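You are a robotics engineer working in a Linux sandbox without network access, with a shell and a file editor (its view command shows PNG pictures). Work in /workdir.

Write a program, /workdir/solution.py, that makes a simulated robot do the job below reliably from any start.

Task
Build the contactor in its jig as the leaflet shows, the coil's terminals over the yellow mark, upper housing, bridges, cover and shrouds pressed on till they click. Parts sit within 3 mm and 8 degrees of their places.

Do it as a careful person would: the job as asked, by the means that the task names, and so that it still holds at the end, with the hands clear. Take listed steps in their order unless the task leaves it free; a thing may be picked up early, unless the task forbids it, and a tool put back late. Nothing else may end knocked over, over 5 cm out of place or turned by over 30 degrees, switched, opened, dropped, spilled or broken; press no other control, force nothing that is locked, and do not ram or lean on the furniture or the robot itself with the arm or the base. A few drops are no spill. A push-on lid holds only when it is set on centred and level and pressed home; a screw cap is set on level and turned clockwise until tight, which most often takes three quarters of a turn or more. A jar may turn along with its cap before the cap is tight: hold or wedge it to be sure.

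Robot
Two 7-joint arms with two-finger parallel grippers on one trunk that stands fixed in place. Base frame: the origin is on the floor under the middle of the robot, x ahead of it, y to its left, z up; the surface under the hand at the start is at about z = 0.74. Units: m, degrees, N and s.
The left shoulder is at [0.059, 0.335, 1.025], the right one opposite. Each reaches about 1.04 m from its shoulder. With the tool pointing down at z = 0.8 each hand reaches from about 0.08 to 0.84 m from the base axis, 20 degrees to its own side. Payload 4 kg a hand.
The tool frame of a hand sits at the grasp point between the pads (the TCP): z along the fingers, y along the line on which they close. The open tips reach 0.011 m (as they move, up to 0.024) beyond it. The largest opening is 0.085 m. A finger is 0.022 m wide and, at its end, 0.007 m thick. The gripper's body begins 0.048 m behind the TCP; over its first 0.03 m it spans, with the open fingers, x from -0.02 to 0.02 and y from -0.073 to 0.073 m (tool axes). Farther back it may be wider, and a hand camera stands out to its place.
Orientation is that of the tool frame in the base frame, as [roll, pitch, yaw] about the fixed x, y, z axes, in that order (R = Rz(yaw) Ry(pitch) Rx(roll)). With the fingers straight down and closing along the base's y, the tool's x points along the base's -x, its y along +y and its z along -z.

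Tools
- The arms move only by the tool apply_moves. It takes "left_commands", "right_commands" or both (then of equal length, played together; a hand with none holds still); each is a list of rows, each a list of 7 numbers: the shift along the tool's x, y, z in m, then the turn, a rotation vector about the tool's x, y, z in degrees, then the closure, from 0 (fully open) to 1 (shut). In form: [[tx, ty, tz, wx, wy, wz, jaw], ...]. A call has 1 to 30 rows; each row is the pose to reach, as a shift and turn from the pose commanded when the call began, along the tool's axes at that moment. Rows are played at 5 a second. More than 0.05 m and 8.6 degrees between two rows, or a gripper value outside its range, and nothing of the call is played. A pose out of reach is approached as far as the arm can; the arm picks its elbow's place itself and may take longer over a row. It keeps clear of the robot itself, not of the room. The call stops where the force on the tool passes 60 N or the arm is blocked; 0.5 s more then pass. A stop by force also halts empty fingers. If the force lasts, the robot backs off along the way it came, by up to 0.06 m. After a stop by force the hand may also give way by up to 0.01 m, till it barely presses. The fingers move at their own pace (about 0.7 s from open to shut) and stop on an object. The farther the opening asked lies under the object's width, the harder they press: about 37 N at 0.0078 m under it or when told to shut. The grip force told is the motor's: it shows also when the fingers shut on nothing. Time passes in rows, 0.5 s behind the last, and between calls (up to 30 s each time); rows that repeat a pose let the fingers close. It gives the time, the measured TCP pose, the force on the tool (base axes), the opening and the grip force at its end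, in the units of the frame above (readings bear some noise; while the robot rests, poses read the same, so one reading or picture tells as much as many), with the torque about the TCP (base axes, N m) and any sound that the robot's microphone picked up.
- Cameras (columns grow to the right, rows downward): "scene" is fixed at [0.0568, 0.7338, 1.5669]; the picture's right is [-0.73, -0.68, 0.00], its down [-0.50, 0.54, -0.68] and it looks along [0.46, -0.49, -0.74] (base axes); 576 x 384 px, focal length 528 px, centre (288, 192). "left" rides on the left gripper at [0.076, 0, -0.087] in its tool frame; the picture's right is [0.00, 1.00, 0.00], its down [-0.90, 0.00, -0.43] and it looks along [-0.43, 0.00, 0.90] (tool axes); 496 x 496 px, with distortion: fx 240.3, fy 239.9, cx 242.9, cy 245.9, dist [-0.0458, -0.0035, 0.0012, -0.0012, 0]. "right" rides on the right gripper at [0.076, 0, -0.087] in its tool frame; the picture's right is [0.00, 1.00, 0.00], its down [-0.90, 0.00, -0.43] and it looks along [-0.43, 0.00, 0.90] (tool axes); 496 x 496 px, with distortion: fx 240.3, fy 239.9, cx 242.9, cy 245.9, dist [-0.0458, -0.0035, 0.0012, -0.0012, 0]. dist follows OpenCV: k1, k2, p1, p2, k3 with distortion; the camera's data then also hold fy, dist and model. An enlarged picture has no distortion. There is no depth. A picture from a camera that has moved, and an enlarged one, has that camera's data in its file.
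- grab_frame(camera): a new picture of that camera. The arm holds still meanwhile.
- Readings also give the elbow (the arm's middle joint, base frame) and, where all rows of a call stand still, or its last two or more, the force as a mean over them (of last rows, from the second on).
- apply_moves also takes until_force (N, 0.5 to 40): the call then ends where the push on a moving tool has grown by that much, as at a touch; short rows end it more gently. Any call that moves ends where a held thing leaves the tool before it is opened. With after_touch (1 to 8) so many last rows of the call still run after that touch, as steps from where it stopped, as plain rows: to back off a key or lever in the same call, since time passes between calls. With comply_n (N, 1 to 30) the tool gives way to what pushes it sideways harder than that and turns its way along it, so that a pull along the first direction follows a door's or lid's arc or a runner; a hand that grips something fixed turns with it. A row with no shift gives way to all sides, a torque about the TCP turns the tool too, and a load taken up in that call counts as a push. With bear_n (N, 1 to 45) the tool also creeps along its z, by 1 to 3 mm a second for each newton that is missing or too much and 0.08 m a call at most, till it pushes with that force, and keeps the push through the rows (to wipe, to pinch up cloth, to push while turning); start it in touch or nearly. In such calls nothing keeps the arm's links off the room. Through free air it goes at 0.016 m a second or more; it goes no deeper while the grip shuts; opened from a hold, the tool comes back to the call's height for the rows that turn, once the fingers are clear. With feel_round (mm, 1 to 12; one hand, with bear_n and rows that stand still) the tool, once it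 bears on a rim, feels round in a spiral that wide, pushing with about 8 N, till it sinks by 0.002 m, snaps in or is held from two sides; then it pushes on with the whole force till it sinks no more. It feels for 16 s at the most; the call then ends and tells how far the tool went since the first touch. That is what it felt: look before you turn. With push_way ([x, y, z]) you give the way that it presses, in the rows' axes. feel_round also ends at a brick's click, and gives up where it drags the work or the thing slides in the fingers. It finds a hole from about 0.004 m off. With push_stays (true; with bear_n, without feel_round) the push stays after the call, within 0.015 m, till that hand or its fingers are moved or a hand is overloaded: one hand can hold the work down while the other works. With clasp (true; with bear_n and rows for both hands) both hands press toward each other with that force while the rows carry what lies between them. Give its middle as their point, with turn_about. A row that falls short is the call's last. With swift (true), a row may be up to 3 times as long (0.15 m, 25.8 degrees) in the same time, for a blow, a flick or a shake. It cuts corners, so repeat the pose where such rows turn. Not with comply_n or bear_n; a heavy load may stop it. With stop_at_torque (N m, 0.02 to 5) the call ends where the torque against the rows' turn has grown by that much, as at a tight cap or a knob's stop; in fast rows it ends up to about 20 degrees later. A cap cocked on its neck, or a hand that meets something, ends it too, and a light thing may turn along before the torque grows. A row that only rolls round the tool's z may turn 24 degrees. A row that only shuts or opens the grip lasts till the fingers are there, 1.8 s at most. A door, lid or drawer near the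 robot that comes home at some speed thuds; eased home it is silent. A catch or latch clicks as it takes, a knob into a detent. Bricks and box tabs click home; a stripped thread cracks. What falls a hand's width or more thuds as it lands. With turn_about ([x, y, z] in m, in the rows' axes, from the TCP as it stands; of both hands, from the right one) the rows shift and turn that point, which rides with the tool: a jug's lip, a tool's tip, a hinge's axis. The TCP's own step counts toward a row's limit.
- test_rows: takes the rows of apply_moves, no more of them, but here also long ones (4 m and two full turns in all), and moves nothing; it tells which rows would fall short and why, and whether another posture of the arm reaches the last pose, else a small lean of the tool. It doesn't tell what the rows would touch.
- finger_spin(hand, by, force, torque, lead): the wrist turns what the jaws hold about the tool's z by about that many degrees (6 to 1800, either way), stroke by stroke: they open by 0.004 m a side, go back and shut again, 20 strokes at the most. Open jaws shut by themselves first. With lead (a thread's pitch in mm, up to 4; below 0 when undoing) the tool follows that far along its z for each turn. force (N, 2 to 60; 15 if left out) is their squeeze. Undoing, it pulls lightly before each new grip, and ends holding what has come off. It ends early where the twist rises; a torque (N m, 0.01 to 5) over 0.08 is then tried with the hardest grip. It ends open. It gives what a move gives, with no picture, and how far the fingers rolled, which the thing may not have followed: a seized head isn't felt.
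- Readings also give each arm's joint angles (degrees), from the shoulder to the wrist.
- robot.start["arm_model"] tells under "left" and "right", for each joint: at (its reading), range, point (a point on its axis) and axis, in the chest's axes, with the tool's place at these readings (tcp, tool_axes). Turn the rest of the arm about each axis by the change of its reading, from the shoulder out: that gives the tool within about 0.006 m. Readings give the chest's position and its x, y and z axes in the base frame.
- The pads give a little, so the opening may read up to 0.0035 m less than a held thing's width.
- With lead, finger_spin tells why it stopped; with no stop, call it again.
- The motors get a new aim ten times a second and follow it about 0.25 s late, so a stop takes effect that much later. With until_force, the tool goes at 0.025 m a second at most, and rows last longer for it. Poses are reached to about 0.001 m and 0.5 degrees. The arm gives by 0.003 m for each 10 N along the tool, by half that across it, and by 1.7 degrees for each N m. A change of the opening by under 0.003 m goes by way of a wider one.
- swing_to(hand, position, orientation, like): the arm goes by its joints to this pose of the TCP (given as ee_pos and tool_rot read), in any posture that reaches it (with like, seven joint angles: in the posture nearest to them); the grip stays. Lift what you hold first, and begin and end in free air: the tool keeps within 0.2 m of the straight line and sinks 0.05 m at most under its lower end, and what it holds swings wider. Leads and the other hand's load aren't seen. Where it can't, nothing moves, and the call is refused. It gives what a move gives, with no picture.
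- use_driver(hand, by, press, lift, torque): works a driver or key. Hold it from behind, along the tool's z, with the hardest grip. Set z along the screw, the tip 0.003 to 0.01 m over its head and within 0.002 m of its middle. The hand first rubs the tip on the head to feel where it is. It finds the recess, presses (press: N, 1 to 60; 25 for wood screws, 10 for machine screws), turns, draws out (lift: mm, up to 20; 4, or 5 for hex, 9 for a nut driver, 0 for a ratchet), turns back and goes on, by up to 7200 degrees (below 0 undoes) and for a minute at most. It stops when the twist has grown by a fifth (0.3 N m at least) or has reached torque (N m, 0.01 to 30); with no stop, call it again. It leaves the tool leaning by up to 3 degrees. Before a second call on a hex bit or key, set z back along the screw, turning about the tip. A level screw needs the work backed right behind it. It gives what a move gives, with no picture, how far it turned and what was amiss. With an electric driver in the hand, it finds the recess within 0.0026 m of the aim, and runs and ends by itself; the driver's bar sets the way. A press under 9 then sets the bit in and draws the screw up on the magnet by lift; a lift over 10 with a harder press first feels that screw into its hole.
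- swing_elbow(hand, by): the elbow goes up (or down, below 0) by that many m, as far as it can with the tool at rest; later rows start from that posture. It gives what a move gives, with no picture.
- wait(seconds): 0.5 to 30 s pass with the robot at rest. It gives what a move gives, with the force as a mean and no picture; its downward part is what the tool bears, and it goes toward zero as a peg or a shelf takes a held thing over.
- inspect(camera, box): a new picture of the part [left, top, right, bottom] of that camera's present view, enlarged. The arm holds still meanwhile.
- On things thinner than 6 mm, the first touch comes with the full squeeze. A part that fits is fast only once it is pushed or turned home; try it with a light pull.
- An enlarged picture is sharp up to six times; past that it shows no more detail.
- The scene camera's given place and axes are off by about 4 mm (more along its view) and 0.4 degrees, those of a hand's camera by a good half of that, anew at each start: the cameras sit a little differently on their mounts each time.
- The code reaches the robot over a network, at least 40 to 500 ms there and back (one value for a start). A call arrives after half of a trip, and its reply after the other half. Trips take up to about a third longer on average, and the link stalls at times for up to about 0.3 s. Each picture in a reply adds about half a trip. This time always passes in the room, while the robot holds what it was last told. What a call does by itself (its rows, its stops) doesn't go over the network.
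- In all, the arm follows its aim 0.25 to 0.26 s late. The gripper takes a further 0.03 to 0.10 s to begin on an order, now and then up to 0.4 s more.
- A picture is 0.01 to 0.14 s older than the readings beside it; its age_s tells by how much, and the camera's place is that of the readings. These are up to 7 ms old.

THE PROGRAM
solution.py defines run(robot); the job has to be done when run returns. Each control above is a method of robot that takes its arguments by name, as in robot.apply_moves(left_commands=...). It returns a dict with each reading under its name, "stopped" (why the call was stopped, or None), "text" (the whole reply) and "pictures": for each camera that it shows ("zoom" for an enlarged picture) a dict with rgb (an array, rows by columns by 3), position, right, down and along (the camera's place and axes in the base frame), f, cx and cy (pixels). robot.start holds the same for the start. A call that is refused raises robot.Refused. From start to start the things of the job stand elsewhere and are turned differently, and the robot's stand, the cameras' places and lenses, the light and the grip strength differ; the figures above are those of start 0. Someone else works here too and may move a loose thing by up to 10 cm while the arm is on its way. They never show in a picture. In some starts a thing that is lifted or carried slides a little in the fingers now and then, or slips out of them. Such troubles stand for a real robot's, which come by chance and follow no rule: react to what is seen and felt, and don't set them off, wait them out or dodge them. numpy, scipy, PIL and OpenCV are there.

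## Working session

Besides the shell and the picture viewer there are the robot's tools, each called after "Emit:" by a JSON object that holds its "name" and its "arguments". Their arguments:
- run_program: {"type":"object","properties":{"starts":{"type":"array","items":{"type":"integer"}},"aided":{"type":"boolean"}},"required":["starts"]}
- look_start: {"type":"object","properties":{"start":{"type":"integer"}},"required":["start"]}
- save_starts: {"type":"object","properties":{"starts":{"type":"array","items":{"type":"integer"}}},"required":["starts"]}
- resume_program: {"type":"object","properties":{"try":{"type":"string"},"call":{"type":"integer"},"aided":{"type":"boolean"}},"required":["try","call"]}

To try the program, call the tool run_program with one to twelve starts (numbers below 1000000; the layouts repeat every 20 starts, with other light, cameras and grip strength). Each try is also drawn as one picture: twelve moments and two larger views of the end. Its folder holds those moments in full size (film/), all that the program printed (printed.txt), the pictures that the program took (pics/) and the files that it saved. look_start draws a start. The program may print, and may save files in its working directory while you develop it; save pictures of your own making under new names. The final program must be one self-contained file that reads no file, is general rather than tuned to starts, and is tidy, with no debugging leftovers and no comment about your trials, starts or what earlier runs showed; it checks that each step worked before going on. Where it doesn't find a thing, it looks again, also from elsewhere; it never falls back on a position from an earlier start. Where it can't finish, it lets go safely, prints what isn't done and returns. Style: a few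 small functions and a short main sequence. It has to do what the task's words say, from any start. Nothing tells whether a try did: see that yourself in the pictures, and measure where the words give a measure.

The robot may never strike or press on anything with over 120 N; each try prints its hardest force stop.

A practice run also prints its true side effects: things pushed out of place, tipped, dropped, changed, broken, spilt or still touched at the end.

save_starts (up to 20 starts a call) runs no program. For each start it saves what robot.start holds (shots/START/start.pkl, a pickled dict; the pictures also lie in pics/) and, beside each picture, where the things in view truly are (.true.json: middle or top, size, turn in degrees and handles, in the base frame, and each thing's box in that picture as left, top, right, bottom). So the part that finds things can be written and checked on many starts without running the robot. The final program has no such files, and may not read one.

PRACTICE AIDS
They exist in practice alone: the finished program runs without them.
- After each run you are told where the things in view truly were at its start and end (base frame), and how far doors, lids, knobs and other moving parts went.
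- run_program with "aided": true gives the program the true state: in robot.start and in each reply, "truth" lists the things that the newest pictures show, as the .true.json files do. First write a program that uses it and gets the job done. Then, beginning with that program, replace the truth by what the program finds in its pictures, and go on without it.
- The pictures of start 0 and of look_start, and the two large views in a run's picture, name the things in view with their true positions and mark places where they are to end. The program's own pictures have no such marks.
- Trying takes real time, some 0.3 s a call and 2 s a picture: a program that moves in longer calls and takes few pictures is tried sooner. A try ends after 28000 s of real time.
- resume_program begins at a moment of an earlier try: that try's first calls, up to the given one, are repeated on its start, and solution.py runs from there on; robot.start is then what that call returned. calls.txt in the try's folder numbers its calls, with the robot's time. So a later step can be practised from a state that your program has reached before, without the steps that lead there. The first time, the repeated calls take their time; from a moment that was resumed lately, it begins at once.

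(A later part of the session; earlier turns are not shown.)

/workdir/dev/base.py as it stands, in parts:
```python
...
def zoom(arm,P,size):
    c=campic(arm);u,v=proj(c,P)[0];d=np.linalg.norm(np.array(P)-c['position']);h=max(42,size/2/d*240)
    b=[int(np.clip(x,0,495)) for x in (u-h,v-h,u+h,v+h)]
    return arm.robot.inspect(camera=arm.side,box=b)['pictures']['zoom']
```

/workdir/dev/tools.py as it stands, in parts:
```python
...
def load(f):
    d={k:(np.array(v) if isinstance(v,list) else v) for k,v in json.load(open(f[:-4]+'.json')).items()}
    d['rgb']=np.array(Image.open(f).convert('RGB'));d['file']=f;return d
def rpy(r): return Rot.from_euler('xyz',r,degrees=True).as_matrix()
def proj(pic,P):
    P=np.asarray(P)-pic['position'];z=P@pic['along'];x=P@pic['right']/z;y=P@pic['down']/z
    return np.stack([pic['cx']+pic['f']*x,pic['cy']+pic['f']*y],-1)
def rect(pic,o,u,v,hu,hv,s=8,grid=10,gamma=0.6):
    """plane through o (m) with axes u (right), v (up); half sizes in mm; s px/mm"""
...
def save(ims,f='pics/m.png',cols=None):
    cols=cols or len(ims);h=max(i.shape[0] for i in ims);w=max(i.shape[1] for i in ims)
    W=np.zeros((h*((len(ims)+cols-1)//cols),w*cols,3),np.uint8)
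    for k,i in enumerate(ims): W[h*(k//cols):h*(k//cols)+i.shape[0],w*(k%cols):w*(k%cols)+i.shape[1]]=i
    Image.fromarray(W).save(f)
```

View /workdir/pics/m.png

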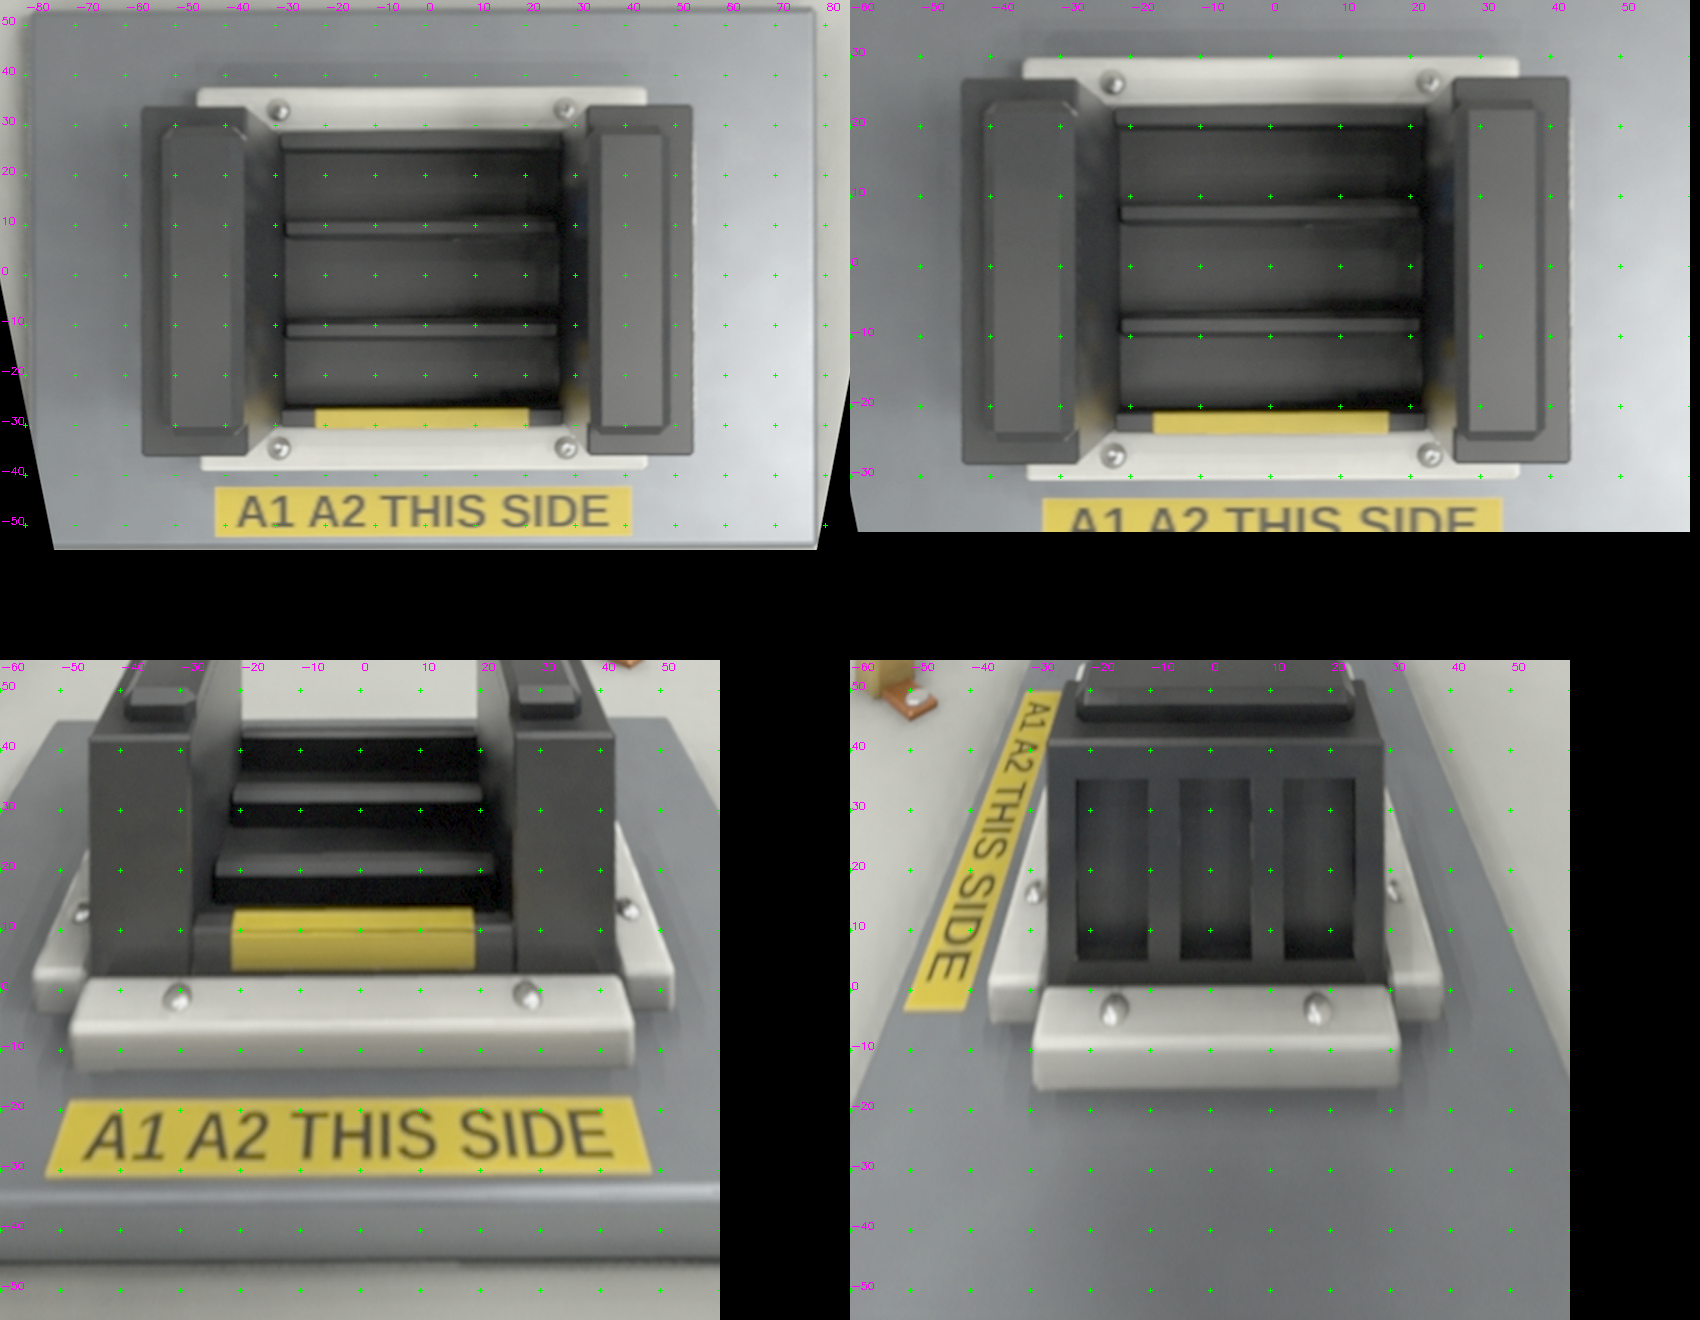

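```bash
cd /workdir; cat > dev/fitdev.py <<'E'
"""offline fit of box dimensions, poses and the camera mount. units: mm"""
import sys;sys.path.insert(0,'/workdir/dev')
from tools import *
np.set_printoptions(precision=2,suppress=True,linewidth=170)
def T(R=np.eye(3),p=(0,0,0)):
    M=np.eye(4);M[:3,:3]=R;M[:3,3]=p;return M
def exp(v): return T(Rot.from_rotvec(v[3:],degrees=True).as_matrix(),v[:3])
def ap(M,P): return P@M[:3,:3].T+M[:3,3]
MOUNT=T(np.array([[0,-0.90267,-0.43032],[1,0,0],[0,-0.43032,0.90267]]),[76,0,-86.5])
def mir(b,x=True,y=True):
    out=[tuple(b)]
    if x and abs(b[0]+b[1])>1e-6: out+=[(-c[1],-c[0],*c[2:]) for c in out]
    if y and abs(b[2]+b[3])>1e-6: out+=[(*c[:2],-c[3],-c[2],*c[4:]) for c in out]
    return out
def segs(boxes,rects=(),circles=()):
    S=[]
    for b in list(boxes)+list(rects):
        b=np.reshape(b,(3,2))
        for a in range(3):
            if b[a,0]==b[a,1]: continue
            u,v=(a+1)%3,(a+2)%3
            for i in range(1 if b[u,0]==b[u,1] else 2):
                for j in range(1 if b[v,0]==b[v,1] else 2):
                    s=np.zeros((2,3));s[:,a]=b[a];s[:,u]=b[u,i];s[:,v]=b[v,j];S.append(s)
    for x,y,z,r in circles:
        t=np.linspace(0,2*np.pi,25);P=np.c_[x+r*np.cos(t),y+r*np.sin(t),z+0*t]
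        S+=[P[i:i+2] for i in range(24)]
    return np.array(S)
def inside(P,B): return ((P[:,None]>B[None,:,:,0])&(P[:,None]<B[None,:,:,1])).all(2).any(1)
class Model:
    def __init__(s,fn,par,step=1.0,free=None):
        s.fn=fn;s.par=dict(par);s.free=list(par) if free is None else free
        m=s.make(s.par);S=segs(*m);nb=12*len(m[0]);B=np.array(m[0]).reshape(-1,3,2)
        L=np.linalg.norm(S[:,1]-S[:,0],axis=1);n=np.maximum(1,(L/step).astype(int))
        s.i=np.repeat(np.arange(len(S)),n);s.f=np.concatenate([(np.arange(k)+.5)/k for k in n])
        P,D=s.pts(s.par);u=np.roll(abs(D),1,1)*.05;v=np.roll(abs(D),2,1)*.05
        occ=np.array([inside(P+a*u+b*v,B) for a in(-1,1) for b in(-1,1)]).sum(0)
        keep=(occ%2==1)|(s.i>=nb)
        s.i,s.f=s.i[keep],s.f[keep]
    def make(s,par): 
        from types import SimpleNamespace as NS
        return s.fn(NS(**par))
    def pts(s,par):
        S=segs(*s.make(par))[s.i];D=S[:,1]-S[:,0]
        return S[:,0]+s.f[:,None]*D,D/np.linalg.norm(D,axis=1,keepdims=True)
    def visible(s,P,eye):
        B=np.array(s.make(s.par)[0]).reshape(-1,3,2)+[.03,-.03];d=eye-P;d/=np.linalg.norm(d,axis=1,keepdims=True)
        t=(B[None]-P[:,None,:,None])/(d[:,None,:,None]+1e-9)
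        return ~(np.maximum(t.min(3).max(2),0)<t.max(3).min(2)).any(1)
class View:
    def __init__(s,pic,tool=None,grp=0):
        s.pic=pic;s.tool=tool if tool is not None else T(np.c_[pic['right'],pic['down'],pic['along']],pic['position']*1000)@np.linalg.inv(MOUNT)
        s.im=np.sqrt(pic['rgb'].astype(np.float32)/255+.01);s.bl={};s.grp=grp
    def cam(s,mount): return s.tool@MOUNT@exp(mount)
    def px(s,Pc): return np.c_[s.pic['cx']+s.pic['f']*Pc[:,0]/Pc[:,2],s.pic['cy']+s.pic['f']*Pc[:,1]/Pc[:,2]]
    def match(s,q,n,r):
        sg=max(.8,round(r/8,1))
        if sg not in s.bl: s.bl[sg]=cv2.GaussianBlur(s.im,(0,0),sg)
        t=np.linspace(-r,r,25);tg=n[:,::-1]*[1,-1];g=0
        for a in(-2.5,0,2.5):
            X=(q[:,None]+t[None,:,None]*n[:,None]+a*sg*tg[:,None]).astype(np.float32)
            g=g+cv2.remap(s.bl[sg],X[...,0],X[...,1],cv2.INTER_LINEAR,borderMode=cv2.BORDER_REPLICATE)/3
        g=np.linalg.norm(g[:,2:]-g[:,:-2],axis=2)/(2*(t[1]-t[0]))*sg;t=t[1:-1]
        pk=np.zeros_like(g);pk[:,1:-1]=np.where((g[:,1:-1]>=g[:,2:])&(g[:,1:-1]>g[:,:-2]),g[:,1:-1],0)
        sc=pk/(pk+.03)*np.exp(-(t/r)**2*1.5);k=np.clip(sc.argmax(1),1,len(t)-2);I=np.arange(len(q))
        a,b,c=g[I,k-1],g[I,k],g[I,k+1];off=t[k]+np.clip(.5*(a-c)/(a-2*b+c-1e-9),-.5,.5)*(t[1]-t[0])
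        w=pk[I,k];return off,(w/(w+.02))**2
def fit(objs,mount,radii,dims=False,cal=False,verbose=True):
    """objs: list of dict(model,pose,views); mount: (groups,6)"""
    models=list({id(o['model']):o['model'] for o in objs}.values())
    for rad in radii:
        obs=[]
        for k,o in enumerate(objs):
            P,D=o['model'].pts(o['model'].par)
            for v in o['views']:
                M=np.linalg.inv(v.cam(mount[v.grp]))@o['pose'];Pc=ap(M,P);q=v.px(Pc);t=v.px(ap(M,P+D*.1))-q
                ok=o['model'].visible(P,np.linalg.inv(M)[:3,3])&(q>3).all(1)&(q<492).all(1)&(np.linalg.norm(t,axis=1)>.02*v.pic['f']/Pc[:,2])
                if ok.sum()<5: continue
                n=t[ok,::-1]*[1,-1];n/=np.linalg.norm(n,axis=1,keepdims=True);sc=v.pic['f']/Pc[ok,2].mean()
                off,w=v.match(q[ok],n,rad*sc);obs.append((k,v,ok,n,(q[ok]*n).sum(1)+off,w,sc))
        names=[(m,a) for m in models for a in (m.free if dims else [])]
        N=6*len(objs)+mount.size*cal+len(names)
        def res(x):
            mt=mount+(x[6*len(objs):6*len(objs)+mount.size].reshape(-1,6) if cal else 0)
            PP={}
            for m in models:
                par=dict(m.par);ch=False
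                for j,(mm,a) in enumerate(names):
                    if mm is m and x[N-len(names)+j]: par[a]+=x[N-len(names)+j];ch=True
                PP[id(m)]=m.pts(par)[0] if ch else base[id(m)]
            return np.concatenate([((v.px(ap(np.linalg.inv(v.cam(mt[v.grp]))@objs[k]['pose']@exp(x[6*k:6*k+6]),PP[id(objs[k]['model'])][ok]))*n).sum(1)-d)/sc for k,v,ok,n,d,w,sc in obs])
        base={id(m):m.pts(m.par)[0] for m in models}
        r0=res(np.zeros(N));J=np.array([(res(np.eye(N)[i]*.01)-r0)/.01 for i in range(N)]).T
        w0=np.concatenate([o[5] for o in obs]);x=np.zeros(N)
        for it in range(6):
            r=r0+J@x;w=w0/(1+(r/(rad*.3))**2)
            x=-np.linalg.solve(J.T@(w[:,None]*J)+np.eye(N)*.3,J.T@(w*r0))
        for k,o in enumerate(objs): o['pose']=o['pose']@exp(x[6*k:6*k+6])
        if cal: mount+=x[6*len(objs):6*len(objs)+mount.size].reshape(-1,6)
        for j,(m,a) in enumerate(names): m.par[a]+=x[N-len(names)+j]
    if verbose:
        print('rms',np.sqrt((w*r*r).sum()/w.sum()).round(3),'score',w.mean().round(3),'mount',mount)
        for o in objs: print('  pose',o['pose'][:3,3],Rot.from_matrix(o['pose'][:3,:3]).as_euler('xyz',degrees=True))
        if dims:
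            for m in models: print('  ',{a:round(float(b),2) for a,b in m.par.items()})
    return w.mean()
def draw(o,v,mount,gamma=.6,k=1):
    im=(255*(v.pic['rgb']/255.)**gamma).astype(np.uint8);im=cv2.resize(im,None,fx=k,fy=k,interpolation=cv2.INTER_CUBIC)
    P,D=o['model'].pts(o['model'].par);M=np.linalg.inv(v.cam(mount[v.grp]))@o['pose']
    for q in v.px(ap(M,P[o['model'].visible(P,np.linalg.inv(M)[:3,3])])): cv2.circle(im,tuple(int(c) for c in ((q+.5)*k-.5)*16),12,(0,255,0),-1,cv2.LINE_AA,4)
    return im
def runviews(run,tcp=True):
    log=json.load(open(f'{run}/log.json'));F=sorted(glob.glob(f'{run}/pics/*zoom.png'));V={}
    for l,f in zip(log,F): V.setdefault(l['name'],[]).append(View(load(f),T(rpy(l['r']),np.array(l['p'])*1000) if tcp else None,int(l['side']=='right')))
    return V
def pose(x,y,z,yaw,roll=0,pitch=0): return T(rpy([roll,pitch,yaw]),[x,y,z])
E
cat > dev/m1.py <<'E'
from fitdev import *
def base(p):
    B=[(-p.px,p.px,-p.py,p.py,-p.pt,0)]
    B+=mir((-p.ax,p.ax,p.ay0,p.ay1,0,p.az))+mir((p.bx0,p.bx1,-p.by,p.by,0,p.az))
    B+=[(-p.X,p.X,-p.Y,p.Y,0,p.fl)]+mir((p.wi,p.X,-p.Y,p.Y,0,p.H))+mir((p.t0,p.t1,-p.ty,p.ty,p.H,p.tz))
    B+=mir((-p.wi,p.wi,p.r0,p.r1,0,p.rz))+mir((-p.wi,p.wi,p.s0,p.Y,0,p.sz))
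    return B,[(-p.lx,p.lx,-p.l1,-p.l0,.1,.1),(-p.mx,p.mx,-p.Y,-p.s0,p.sz+.1,p.sz+.1)],[]
par=dict(px=79,py=54,pt=8,ax=44,ay0=28,ay1=37,az=6,bx0=44,bx1=52,by=28,X=43.5,Y=27.5,fl=4,wi=27,H=46,t0=30,t1=40,ty=24,tz=50,r0=8,r1=11,rz=10,s0=24,sz=14,lx=42,l0=42.5,l1=52.5,mx=20)
if __name__=='__main__':
  for tcp in (True,False):
    V=runviews('/workdir/runs/005_start0',tcp)
    m=Model(base,par,1.5);o=dict(model=m,pose=pose(586.5,127,748,-90),views=V['base']);mount=np.zeros((1,6))
    fit([o],mount,[4,4,3,3],cal=True)
    fit([o],mount,[3,3,2,2,2,1.5,1.5,1,1,1,.7,.7],cal=True,dims=True)
    save([draw(o,v,mount) for v in V['base'][:4]],'/workdir/pics/m.png')
E
cd dev; time python3 m1.py
```

```text
rms 0.584 score 0.406 mount [[-0.02  0.34  1.98 -0.23 -0.02 -0.17]]
  pose [589.5  125.23 749.04] [  0.77  -0.3  -89.67]
rms 0.107 score 0.439 mount [[-1.38  2.38  0.5  -0.13  0.23  0.08]]
  pose [590.03 124.97 750.92] [ -0.07   0.03 -89.83]
   {'px': 78.89, 'py': 54.36, 'pt': 10.09, 'ax': 44.02, 'ay0': 28.36, 'ay1': 37.63, 'az': 5.94, 'bx0': 44.52, 'bx1': 53.46, 'by': 28.15, 'X': 43.83, 'Y': 27.78, 'fl': 4.0, 'wi': 26.95, 'H': 45.52, 't0': 26.78, 't1': 39.47, 'ty': 23.82, 'tz': 49.65, 'r0': 8.77, 'r1': 10.95, 'rz': 8.81, 's0': 24.49, 'sz': 13.67, 'lx': 42.12, 'l0': 42.06, 'l1': 52.03, 'mx': 20.18}
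rms 0.511 score 0.452 mount [[-1.22  1.23  2.37 -0.03  0.12  0.28]]
  pose [589.22 125.94 749.03] [  0.23   0.1  -90.01]
rms 0.112 score 0.425 mount [[ 0.13  0.38  4.57 -0.04 -0.29  0.25]]
  pose [589.42 125.67 748.33] [  0.14  -0.14 -90.26]
   {'px': 78.09, 'py': 53.4, 'pt': 9.41, 'ax': 43.52, 'ay0': 27.98, 'ay1': 37.31, 'az': 5.72, 'bx0': 43.7, 'bx1': 52.96, 'by': 27.8, 'X': 43.23, 'Y': 27.5, 'fl': 4.0, 'wi': 26.75, 'H': 45.46, 't0': 26.65, 't1': 39.12, 'ty': 23.77, 'tz': 48.62, 'r0': 8.73, 'r1': 10.96, 'rz': 8.76, 's0': 24.33, 'sz': 13.44, 'lx': 41.61, 'l0': 41.84, 'l1': 51.67, 'mx': 19.95}
real	0m7.257s
user	0m9.403s
sys	0m0.507s
```

View /workdir/pics/m.png

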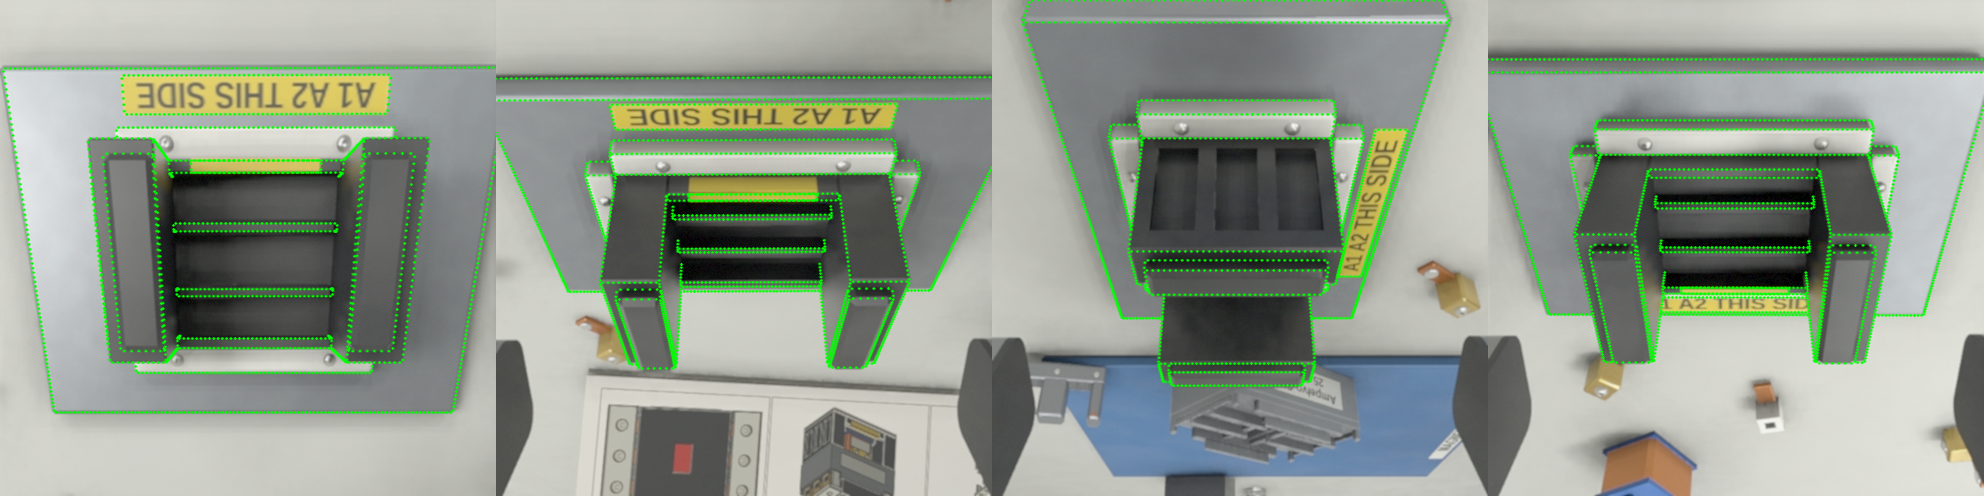

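```bash
cd /workdir/dev; cat > m2.py <<'E'
from fitdev import *
import m1,pickle
def core(p): return [(-p.X,p.X,-p.Y,p.Y,0,p.yk),(-p.c,p.c,-p.Y,p.Y,0,p.H)]+mir((p.li,p.X,-p.Y,p.Y,0,p.H)),[],[]
def bobbin(p):
    B=[(-p.X,p.X,-p.Y,p.Y,0,p.f),(-p.cx,p.cx,-p.cy,p.cy,0,p.H-p.f)]+mir((p.h,p.X,-p.Y,p.Y,p.H-p.f,p.H))+mir((-p.X,p.X,p.h,p.Y,p.H-p.f,p.H))
    B+=[(-p.tx,p.tx,-p.ty,-p.cy,p.t0,p.t1)]+mir((p.n0,p.n1,-p.nw,p.nw,p.H,p.nz))+mir((-p.nw,p.nw,p.n0,p.n1,p.H,p.nz))
    return B,[],[]
def armature(p):
    B=[(-p.X,p.X,-p.Y,p.Y,p.y0,p.y1),(-p.c,p.c,-p.Y,p.Y,p.c0,p.y1)]+mir((p.li,p.X,-p.Y,p.Y,0,p.y1))+[(-p.rx,p.rx,-p.ry,p.ry,p.y1,p.rz)]
    for y in(-p.pi,0,p.pi): B+=[(-p.a,p.a,y-p.b,y+p.b,p.rz,p.pz),(-p.pr,p.pr,y-p.pr,y+p.pr,p.pz,p.H)]
    return B,[],[]
def contact(p): return [(-p.a,p.a,-p.b,p.b,0,p.H),(p.a,p.L,-p.w,p.w,0,p.t)],[(-p.a-.1,-p.a-.1,-p.hy,p.hy,p.h0,p.h1)],[(0,0,p.H+.1,p.sr),(p.tx,0,p.tz,p.tr)]
def bridge(p): return mir((p.h,p.a,-p.b,p.b,0,p.H))+mir((-p.a,p.a,p.h,p.b,0,p.H))+mir((p.a,p.L,-p.w,p.w,p.t0,p.t1)),[],[]
def cover(p): return [(-p.X,p.X,-p.Y,p.Y,0,p.H)],[(-p.rx,p.rx,-p.ry,p.ry,p.H+.1,p.H+.1)]+sum([mir((p.v0,p.v1,y-p.vy,y+p.vy,p.H+.1,p.H+.1),y=False) for y in(-p.pi,0,p.pi)],[]),[]
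def shroud(p): return [(-p.X,p.X,-p.Y,p.Y,p.z0,p.H)]+mir((-p.lx,p.lx,p.l0,p.l1,0,p.z0)),[],[(0,y,p.H+.1,p.r) for y in(-p.pi,0,p.pi)]
def housing(p):
    B=mir((p.hx,p.X,-p.Y,p.Y,0,p.H))+mir((-p.X,p.X,p.hy,p.Y,0,p.H))
    B+=mir((p.r0,p.r1,p.ra,p.rb,p.H,p.rz))+mir((-p.sx,p.sx,p.sa,p.Y,p.H,p.sz))+mir((-p.tx,p.tx,p.ta,p.tb,p.H,p.tz))+mir((p.c0,p.X,p.ca,p.Y,p.H,p.cz))
    return B,mir((-p.lx,p.lx,p.Y+.1,p.Y+.1,p.l0,p.l1)),[]
def spring(p): return [(0,.01,0,.01,0,.01)],[],[(0,0,p.z,p.ro),(0,0,p.z,p.ri)]
D=dict(
core=(core,dict(X=26,Y=7,yk=8,c=7,H=30,li=20),pose(689,266,748,168)),
bobbin=(bobbin,dict(X=18,Y=20,f=2.5,cx=16.5,cy=18,H=30,h=8,tx=13,ty=23,t0=19,t1=27,n0=13,n1=16,nw=4,nz=33),pose(406,173,740,-59)@pose(0,2,0,0)),
armature=(armature,dict(X=26,Y=7,y0=16,y1=23,c=7,c0=2,li=20,rx=7,ry=23,rz=27,pi=16,a=5,b=5,pz=43,pr=2,H=52),pose(365,346,740,-141)),
contact=(contact,dict(a=6,b=6.3,H=13,L=24,w=4,t=2.5,hy=3.5,h0=3,h1=10,sr=3,tx=19.5,tz=4,tr=3),pose(497,182,740,140)@pose(0,0,0,180)@pose(-9,0,0,0)),
bridge=(bridge,dict(h=2.5,a=6,b=6,H=13,L=19.5,w=4,t0=1.5,t1=4),pose(460,108,740,12)),
cover=(cover,dict(X=26.5,Y=28,H=22,rx=4,ry=8,v0=19,v1=22,vy=5,pi=16),pose(622,518,746,9)),
shroud=(shroud,dict(X=8,Y=28,z0=19,H=23,lx=5,l0=24,l1=28,r=3,pi=16),pose(628,-20,744,-26,9)),
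housing=(housing,dict(hx=8,X=44,Y=28,H=30,hy=24,r0=9,r1=42,ra=7,rb=9.5,rz=35,sx=26,sa=24,sz=36,tx=20,ta=24,tb=26,tz=41,c0=41,ca=25,cz=36,lx=30,l0=8,l1=24),pose(574,275,748,141)),
)
if __name__=='__main__':
    V=runviews('/workdir/runs/005_start0');mount=np.array([[-1.38,2.38,0.5,-0.13,0.23,0.08]]);ims=[];O={}
    V['cover']=V['cover'][2:]
    for n,(fn,par,ps) in D.items():
        best=None
        alts=[ps] if n not in('cover','contact','shroud') else [ps,ps@pose(9,0,0,180)@pose(-9,0,0,0)] if n=='contact' else [ps,ps@pose(0,0,0,0,-18)] if n=='shroud' else [ps@pose(0,0,0,0,a,b) for a,b in((11,0),(-11,0))]
        for a in alts:
            o=dict(model=Model(fn,par,1.0),pose=a,views=V[n]);s=fit([o],mount,[3,3,2,2,1.5,1],verbose=False)
            if best is None or s>best[0]: best=(s,o)
        o=best[1];print(n);fit([o],mount,[2,2,2,1.5,1.5,1,1,.7,.7],dims=True);O[n]=o
        ims+=[draw(o,o['views'][i],mount) for i in(0,2)]
    save(ims,'/workdir/pics/m.png',4)
    pickle.dump({n:(o['model'].par,o['pose']) for n,o in O.items()},open('m2.pkl','wb'))
E
time python3 m2.py
```

```text
core
rms 0.168 score 0.24 mount [[-1.38  2.38  0.5  -0.13  0.23  0.08]]
  pose [689.13 266.63 748.58] [ -1.52  -0.26 169.06]
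   {'X': 25.75, 'Y': 6.66, 'yk': 9.1, 'c': 6.76, 'H': 29.3, 'li': 19.1}
bobbin
rms 0.15 score 0.345 mount [[-1.38  2.38  0.5  -0.13  0.23  0.08]]
  pose [407.23 173.44 741.2 ] [  0.15  -0.17 -58.49]
   {'X': 17.89, 'Y': 21.04, 'f': 2.92, 'cx': 17.38, 'cy': 17.09, 'H': 29.64, 'h': 7.67, 'tx': 13.34, 'ty': 23.12, 't0': 19.52, 't1': 28.5, 'n0': 13.66, 'n1': 16.77, 'nw': 3.66, 'nz': 31.59}
armature
rms 0.171 score 0.258 mount [[-1.38  2.38  0.5  -0.13  0.23  0.08]]
  pose [364.21 345.39 741.13] [  -0.1    -0.31 -140.26]
   {'X': 25.29, 'Y': 6.42, 'y0': 17.96, 'y1': 26.8, 'c': 6.96, 'c0': 0.7, 'li': 19.79, 'rx': 8.29, 'ry': 22.29, 'rz': 27.0, 'pi': 17.09, 'a': 4.47, 'b': 4.76, 'pz': 45.25, 'pr': 1.56, 'H': 52.23}
contact
rms 0.142 score 0.346 mount [[-1.38  2.38  0.5  -0.13  0.23  0.08]]
  pose [490.78 187.15 741.19] [  1.72   0.43 -41.15]
   {'a': 6.84, 'b': 5.76, 'H': 14.28, 'L': 23.09, 'w': 4.22, 't': 2.56, 'hy': 3.86, 'h0': 3.59, 'h1': 10.4, 'sr': 2.5, 'tx': 19.15, 'tz': 4.0, 'tr': 3.11}
bridge
rms 0.147 score 0.35 mount [[-1.38  2.38  0.5  -0.13  0.23  0.08]]
  pose [459.85 107.93 740.91] [ 0.59 -0.3  12.32]
   {'h': 2.62, 'a': 6.01, 'b': 6.02, 'H': 13.25, 'L': 19.4, 'w': 4.31, 't0': 1.45, 't1': 3.62}
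cover
rms 0.136 score 0.405 mount [[-1.38  2.38  0.5  -0.13  0.23  0.08]]
  pose [621.58 515.29 746.96] [-11.37   1.43   8.73]
   {'X': 26.32, 'Y': 27.77, 'H': 21.73, 'rx': 5.11, 'ry': 8.13, 'v0': 18.19, 'v1': 22.0, 'vy': 4.94, 'pi': 17.18}
shroud
rms 0.126 score 0.397 mount [[-1.38  2.38  0.5  -0.13  0.23  0.08]]
  pose [627.56 -22.2  745.46] [ -8.94  -0.05 -26.08]
   {'X': 8.01, 'Y': 27.83, 'z0': 18.22, 'H': 22.3, 'lx': 4.98, 'l0': 25.53, 'l1': 27.29, 'r': 3.32, 'pi': 17.06}
housing
rms 0.147 score 0.3 mount [[-1.38  2.38  0.5  -0.13  0.23  0.08]]
  pose [574.06 274.97 748.28] [ -0.05   0.   141.12]
   {'hx': 8.23, 'X': 43.96, 'Y': 27.98, 'H': 30.55, 'hy': 25.09, 'r0': 7.48, 'r1': 42.42, 'ra': 7.06, 'rb': 10.09, 'rz': 35.75, 'sx': 26.55, 'sa': 24.33, 'sz': 37.19, 'tx': 22.62, 'ta': 23.9, 'tb': 25.24, 'tz': 41.26, 'c0': 41.36, 'ca': 24.85, 'cz': 36.15, 'lx': 31.09, 'l0': 5.99, 'l1': 22.29}
real	0m10.440s
user	0m11.963s
sys	0m0.919s
```

View /workdir/pics/m.png

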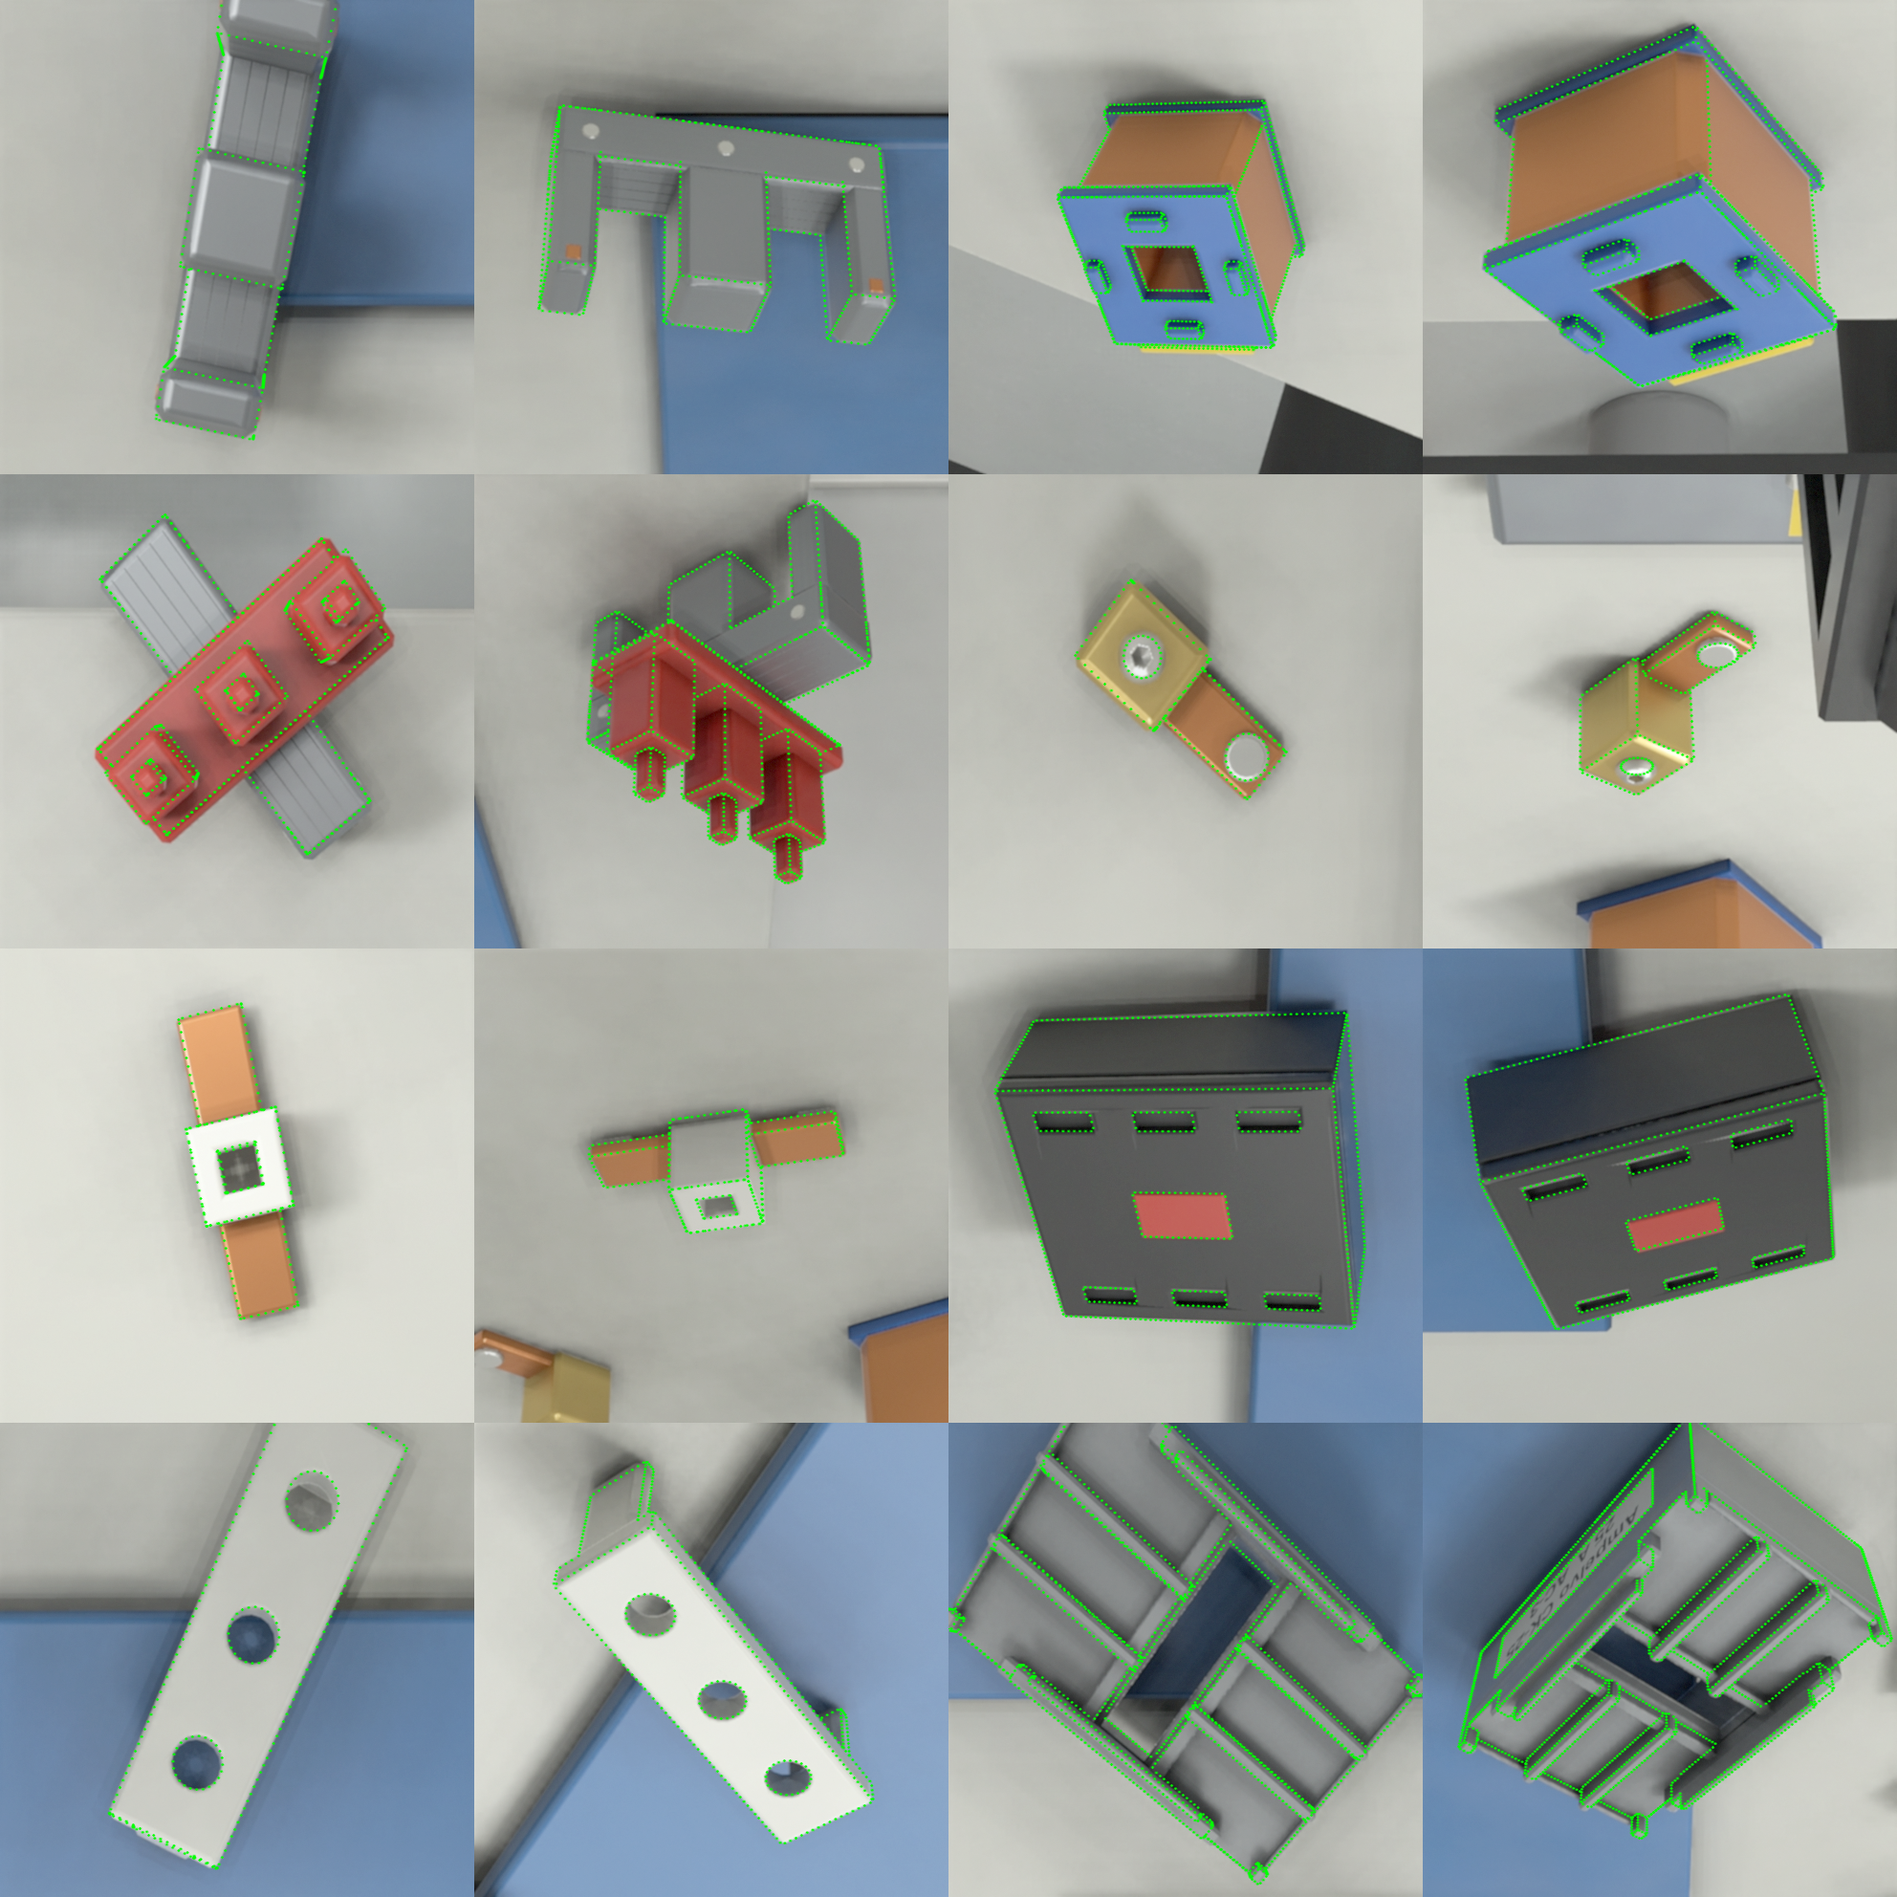

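```bash
cd /workdir/dev; cat > m3.py <<'E'
from fitdev import *
import pickle
R=pickle.load(open('m2.pkl','rb'));V=runviews('/workdir/runs/005_start0');mount=np.array([-1.38,2.38,0.5,-0.13,0.23,0.08])
def pic(v):
    C=v.cam(mount);d=dict(v.pic);d.update(position=C[:3,3]/1000,right=C[:3,0],down=C[:3,1],along=C[:3,2]);return d
def rr(n,i,o,u,v,hu,hv,s):
    M=R[n][1];return rect(pic(V[n][i]),ap(M,np.array([o],float))[0]/1000,M[:3,:3]@u,M[:3,:3]@v,hu,hv,s)
X,Y,Z=np.eye(3)
save([rr('housing',0,(0,0,32),X,Y,48,32,9),rr('housing',3,(0,0,32),X,Y,48,32,9),rr('armature',2,(8,0,30),Y,Z,30,30,9),rr('armature',3,(0,7,30),X,Z,30,30,9)],'/workdir/pics/m.png',2)
def ray(p,u,v):
    x=cv2.undistortPoints(np.array([[[u,v]]],float),np.array([[p['f'],0,p['cx']],[0,p.get('fy',p['f']),p['cy']],[0,0,1]]),p.get('dist',np.zeros(5)))[0,0]
    d=p['along']+x[0]*p['right']+x[1]*p['down'];return p['position'],d/np.linalg.norm(d)
def tri(*rs):
    A=sum(np.eye(3)-np.outer(d,d) for o,d in rs);return np.linalg.solve(A,sum((np.eye(3)-np.outer(d,d))@o for o,d in rs))
l=load('/workdir/runs/002_start0/pics/003_left.png');s=load('/workdir/runs/002_start0/pics/000_scene.png');z=load('/workdir/runs/003_start0/pics/018_zoom.png');z2=load('/workdir/runs/003_start0/pics/015_zoom.png')
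np.set_printoptions(precision=3)
for u,v in((129,158),(389,187)):
    o,d=ray(l,u,v);print(o+d*(0.742-o[2])/d[2])
print(tri(ray(s,49,65),ray(z,495-203,495-152)),tri(ray(s,238,-3),ray(z2,495-452,495-184)))
import re
d=[]
for ln in open('/workdir/all.txt'):
    if ln[0]=='-': st=ln.split()[1];continue
    m=re.match(r'\s+(.{16}) (\[.*?\]) (\S+) (\S+)',ln);c=eval(m[2]);r=np.hypot(c[0]-.06,abs(c[1])-.335)
    if r>.70 or r<.25 or int(m[4])>15: print(st,m[1],c,round(r,3),m[4],end=' | ')
E
python3 m3.py
```

```text
[0.746 0.032 0.742]
[0.806 0.45  0.742]
[0.956 0.425 1.003] [0.883 0.014 1.007]
0 fixed contact    [0.432, 0.005, 0.755] 0.497 90 | 1 contact bridge   [0.278, -0.31, 0.747] 0.219 0 | 1 contact bridge   [0.287, -0.364, 0.747] 0.229 0 | 1 fixed contact    [0.546, -0.135, 0.746] 0.526 90 | 1 red armature     [0.301, 0.326, 0.77] 0.241 10 | 4 fixed contact    [0.74, -0.12, 0.747] 0.713 0 | 5 fixed contact    [0.704, -0.196, 0.749] 0.659 123 | 5 upper housing    [0.713, 0.059, 0.76] 0.709 0 | 6 fixed contact    [0.55, -0.198, 0.746] 0.509 90 | 6 red armature     [0.694, 0.008, 0.766] 0.713 0 | 7 arc cover        [0.84, 0.323, 0.751] 0.78 0 | 7 fixed contact    [0.731, 0.019, 0.747] 0.742 0 | 7 fixed contact    [0.786, -0.26, 0.747] 0.73 0 | 8 fixed contact    [0.456, -0.271, 0.746] 0.401 90 | 8 fixed contact    [0.704, -0.046, 0.747] 0.706 0 | 8 fixed contact    [0.792, -0.151, 0.747] 0.755 0 | 8 upper housing    [0.766, 0.44, 0.767] 0.714 7 | 9 contact bridge   [0.61, -0.35, 0.748] 0.55 48 | 9 fixed contact    [0.499, -0.108, 0.753] 0.494 36 | 9 terminal shroud  [0.28, -0.278, 0.751] 0.227 0 | 10 arc cover        [0.757, 0.434, 0.756] 0.704 7 | 10 contact bridge   [0.468, -0.207, 0.753] 0.428 22 | 10 red armature     [0.758, 0.018, 0.766] 0.767 0 | 10 terminal shroud  [0.732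, -0.112, 0.751] 0.708 0 | 11 arc cover        [0.848, 0.241, 0.751] 0.794 0 | 11 contact bridge   [0.603, 0.113, 0.753] 0.587 20 | 11 fixed contact    [0.828, -0.288, 0.747] 0.769 0 | 12 contact bridge   [0.686, 0.003, 0.751] 0.709 13 | 12 fixed contact    [0.455, -0.07, 0.751] 0.476 16 | 14 fixed contact    [0.437, -0.111, 0.751] 0.439 90 | 14 return spring    [0.368, 0.408, 0.75] 0.317 23 | 16 blue bobbin      [0.77, 0.374, 0.756] 0.711 0 | 16 fixed contact    [0.697, -0.041, 0.747] 0.702 0 | 17 fixed contact    [0.63, -0.424, 0.753] 0.577 27 | 17 fixed contact    [0.745, -0.101, 0.747] 0.724 0 | 17 terminal shroud  [0.746, 0.019, 0.751] 0.755 0 | 18 blue bobbin      [0.723, 0.363, 0.761] 0.664 16 | 19 arc cover        [0.799, 0.294, 0.751] 0.74 0 | 19 fixed contact    [0.83, -0.258, 0.747] 0.774 0 | 19 magnet core      [0.747, -0.03, 0.755] 0.752 0 | 19 return spring    [0.757, 0.198, 0.751] 0.71 28 | 
```

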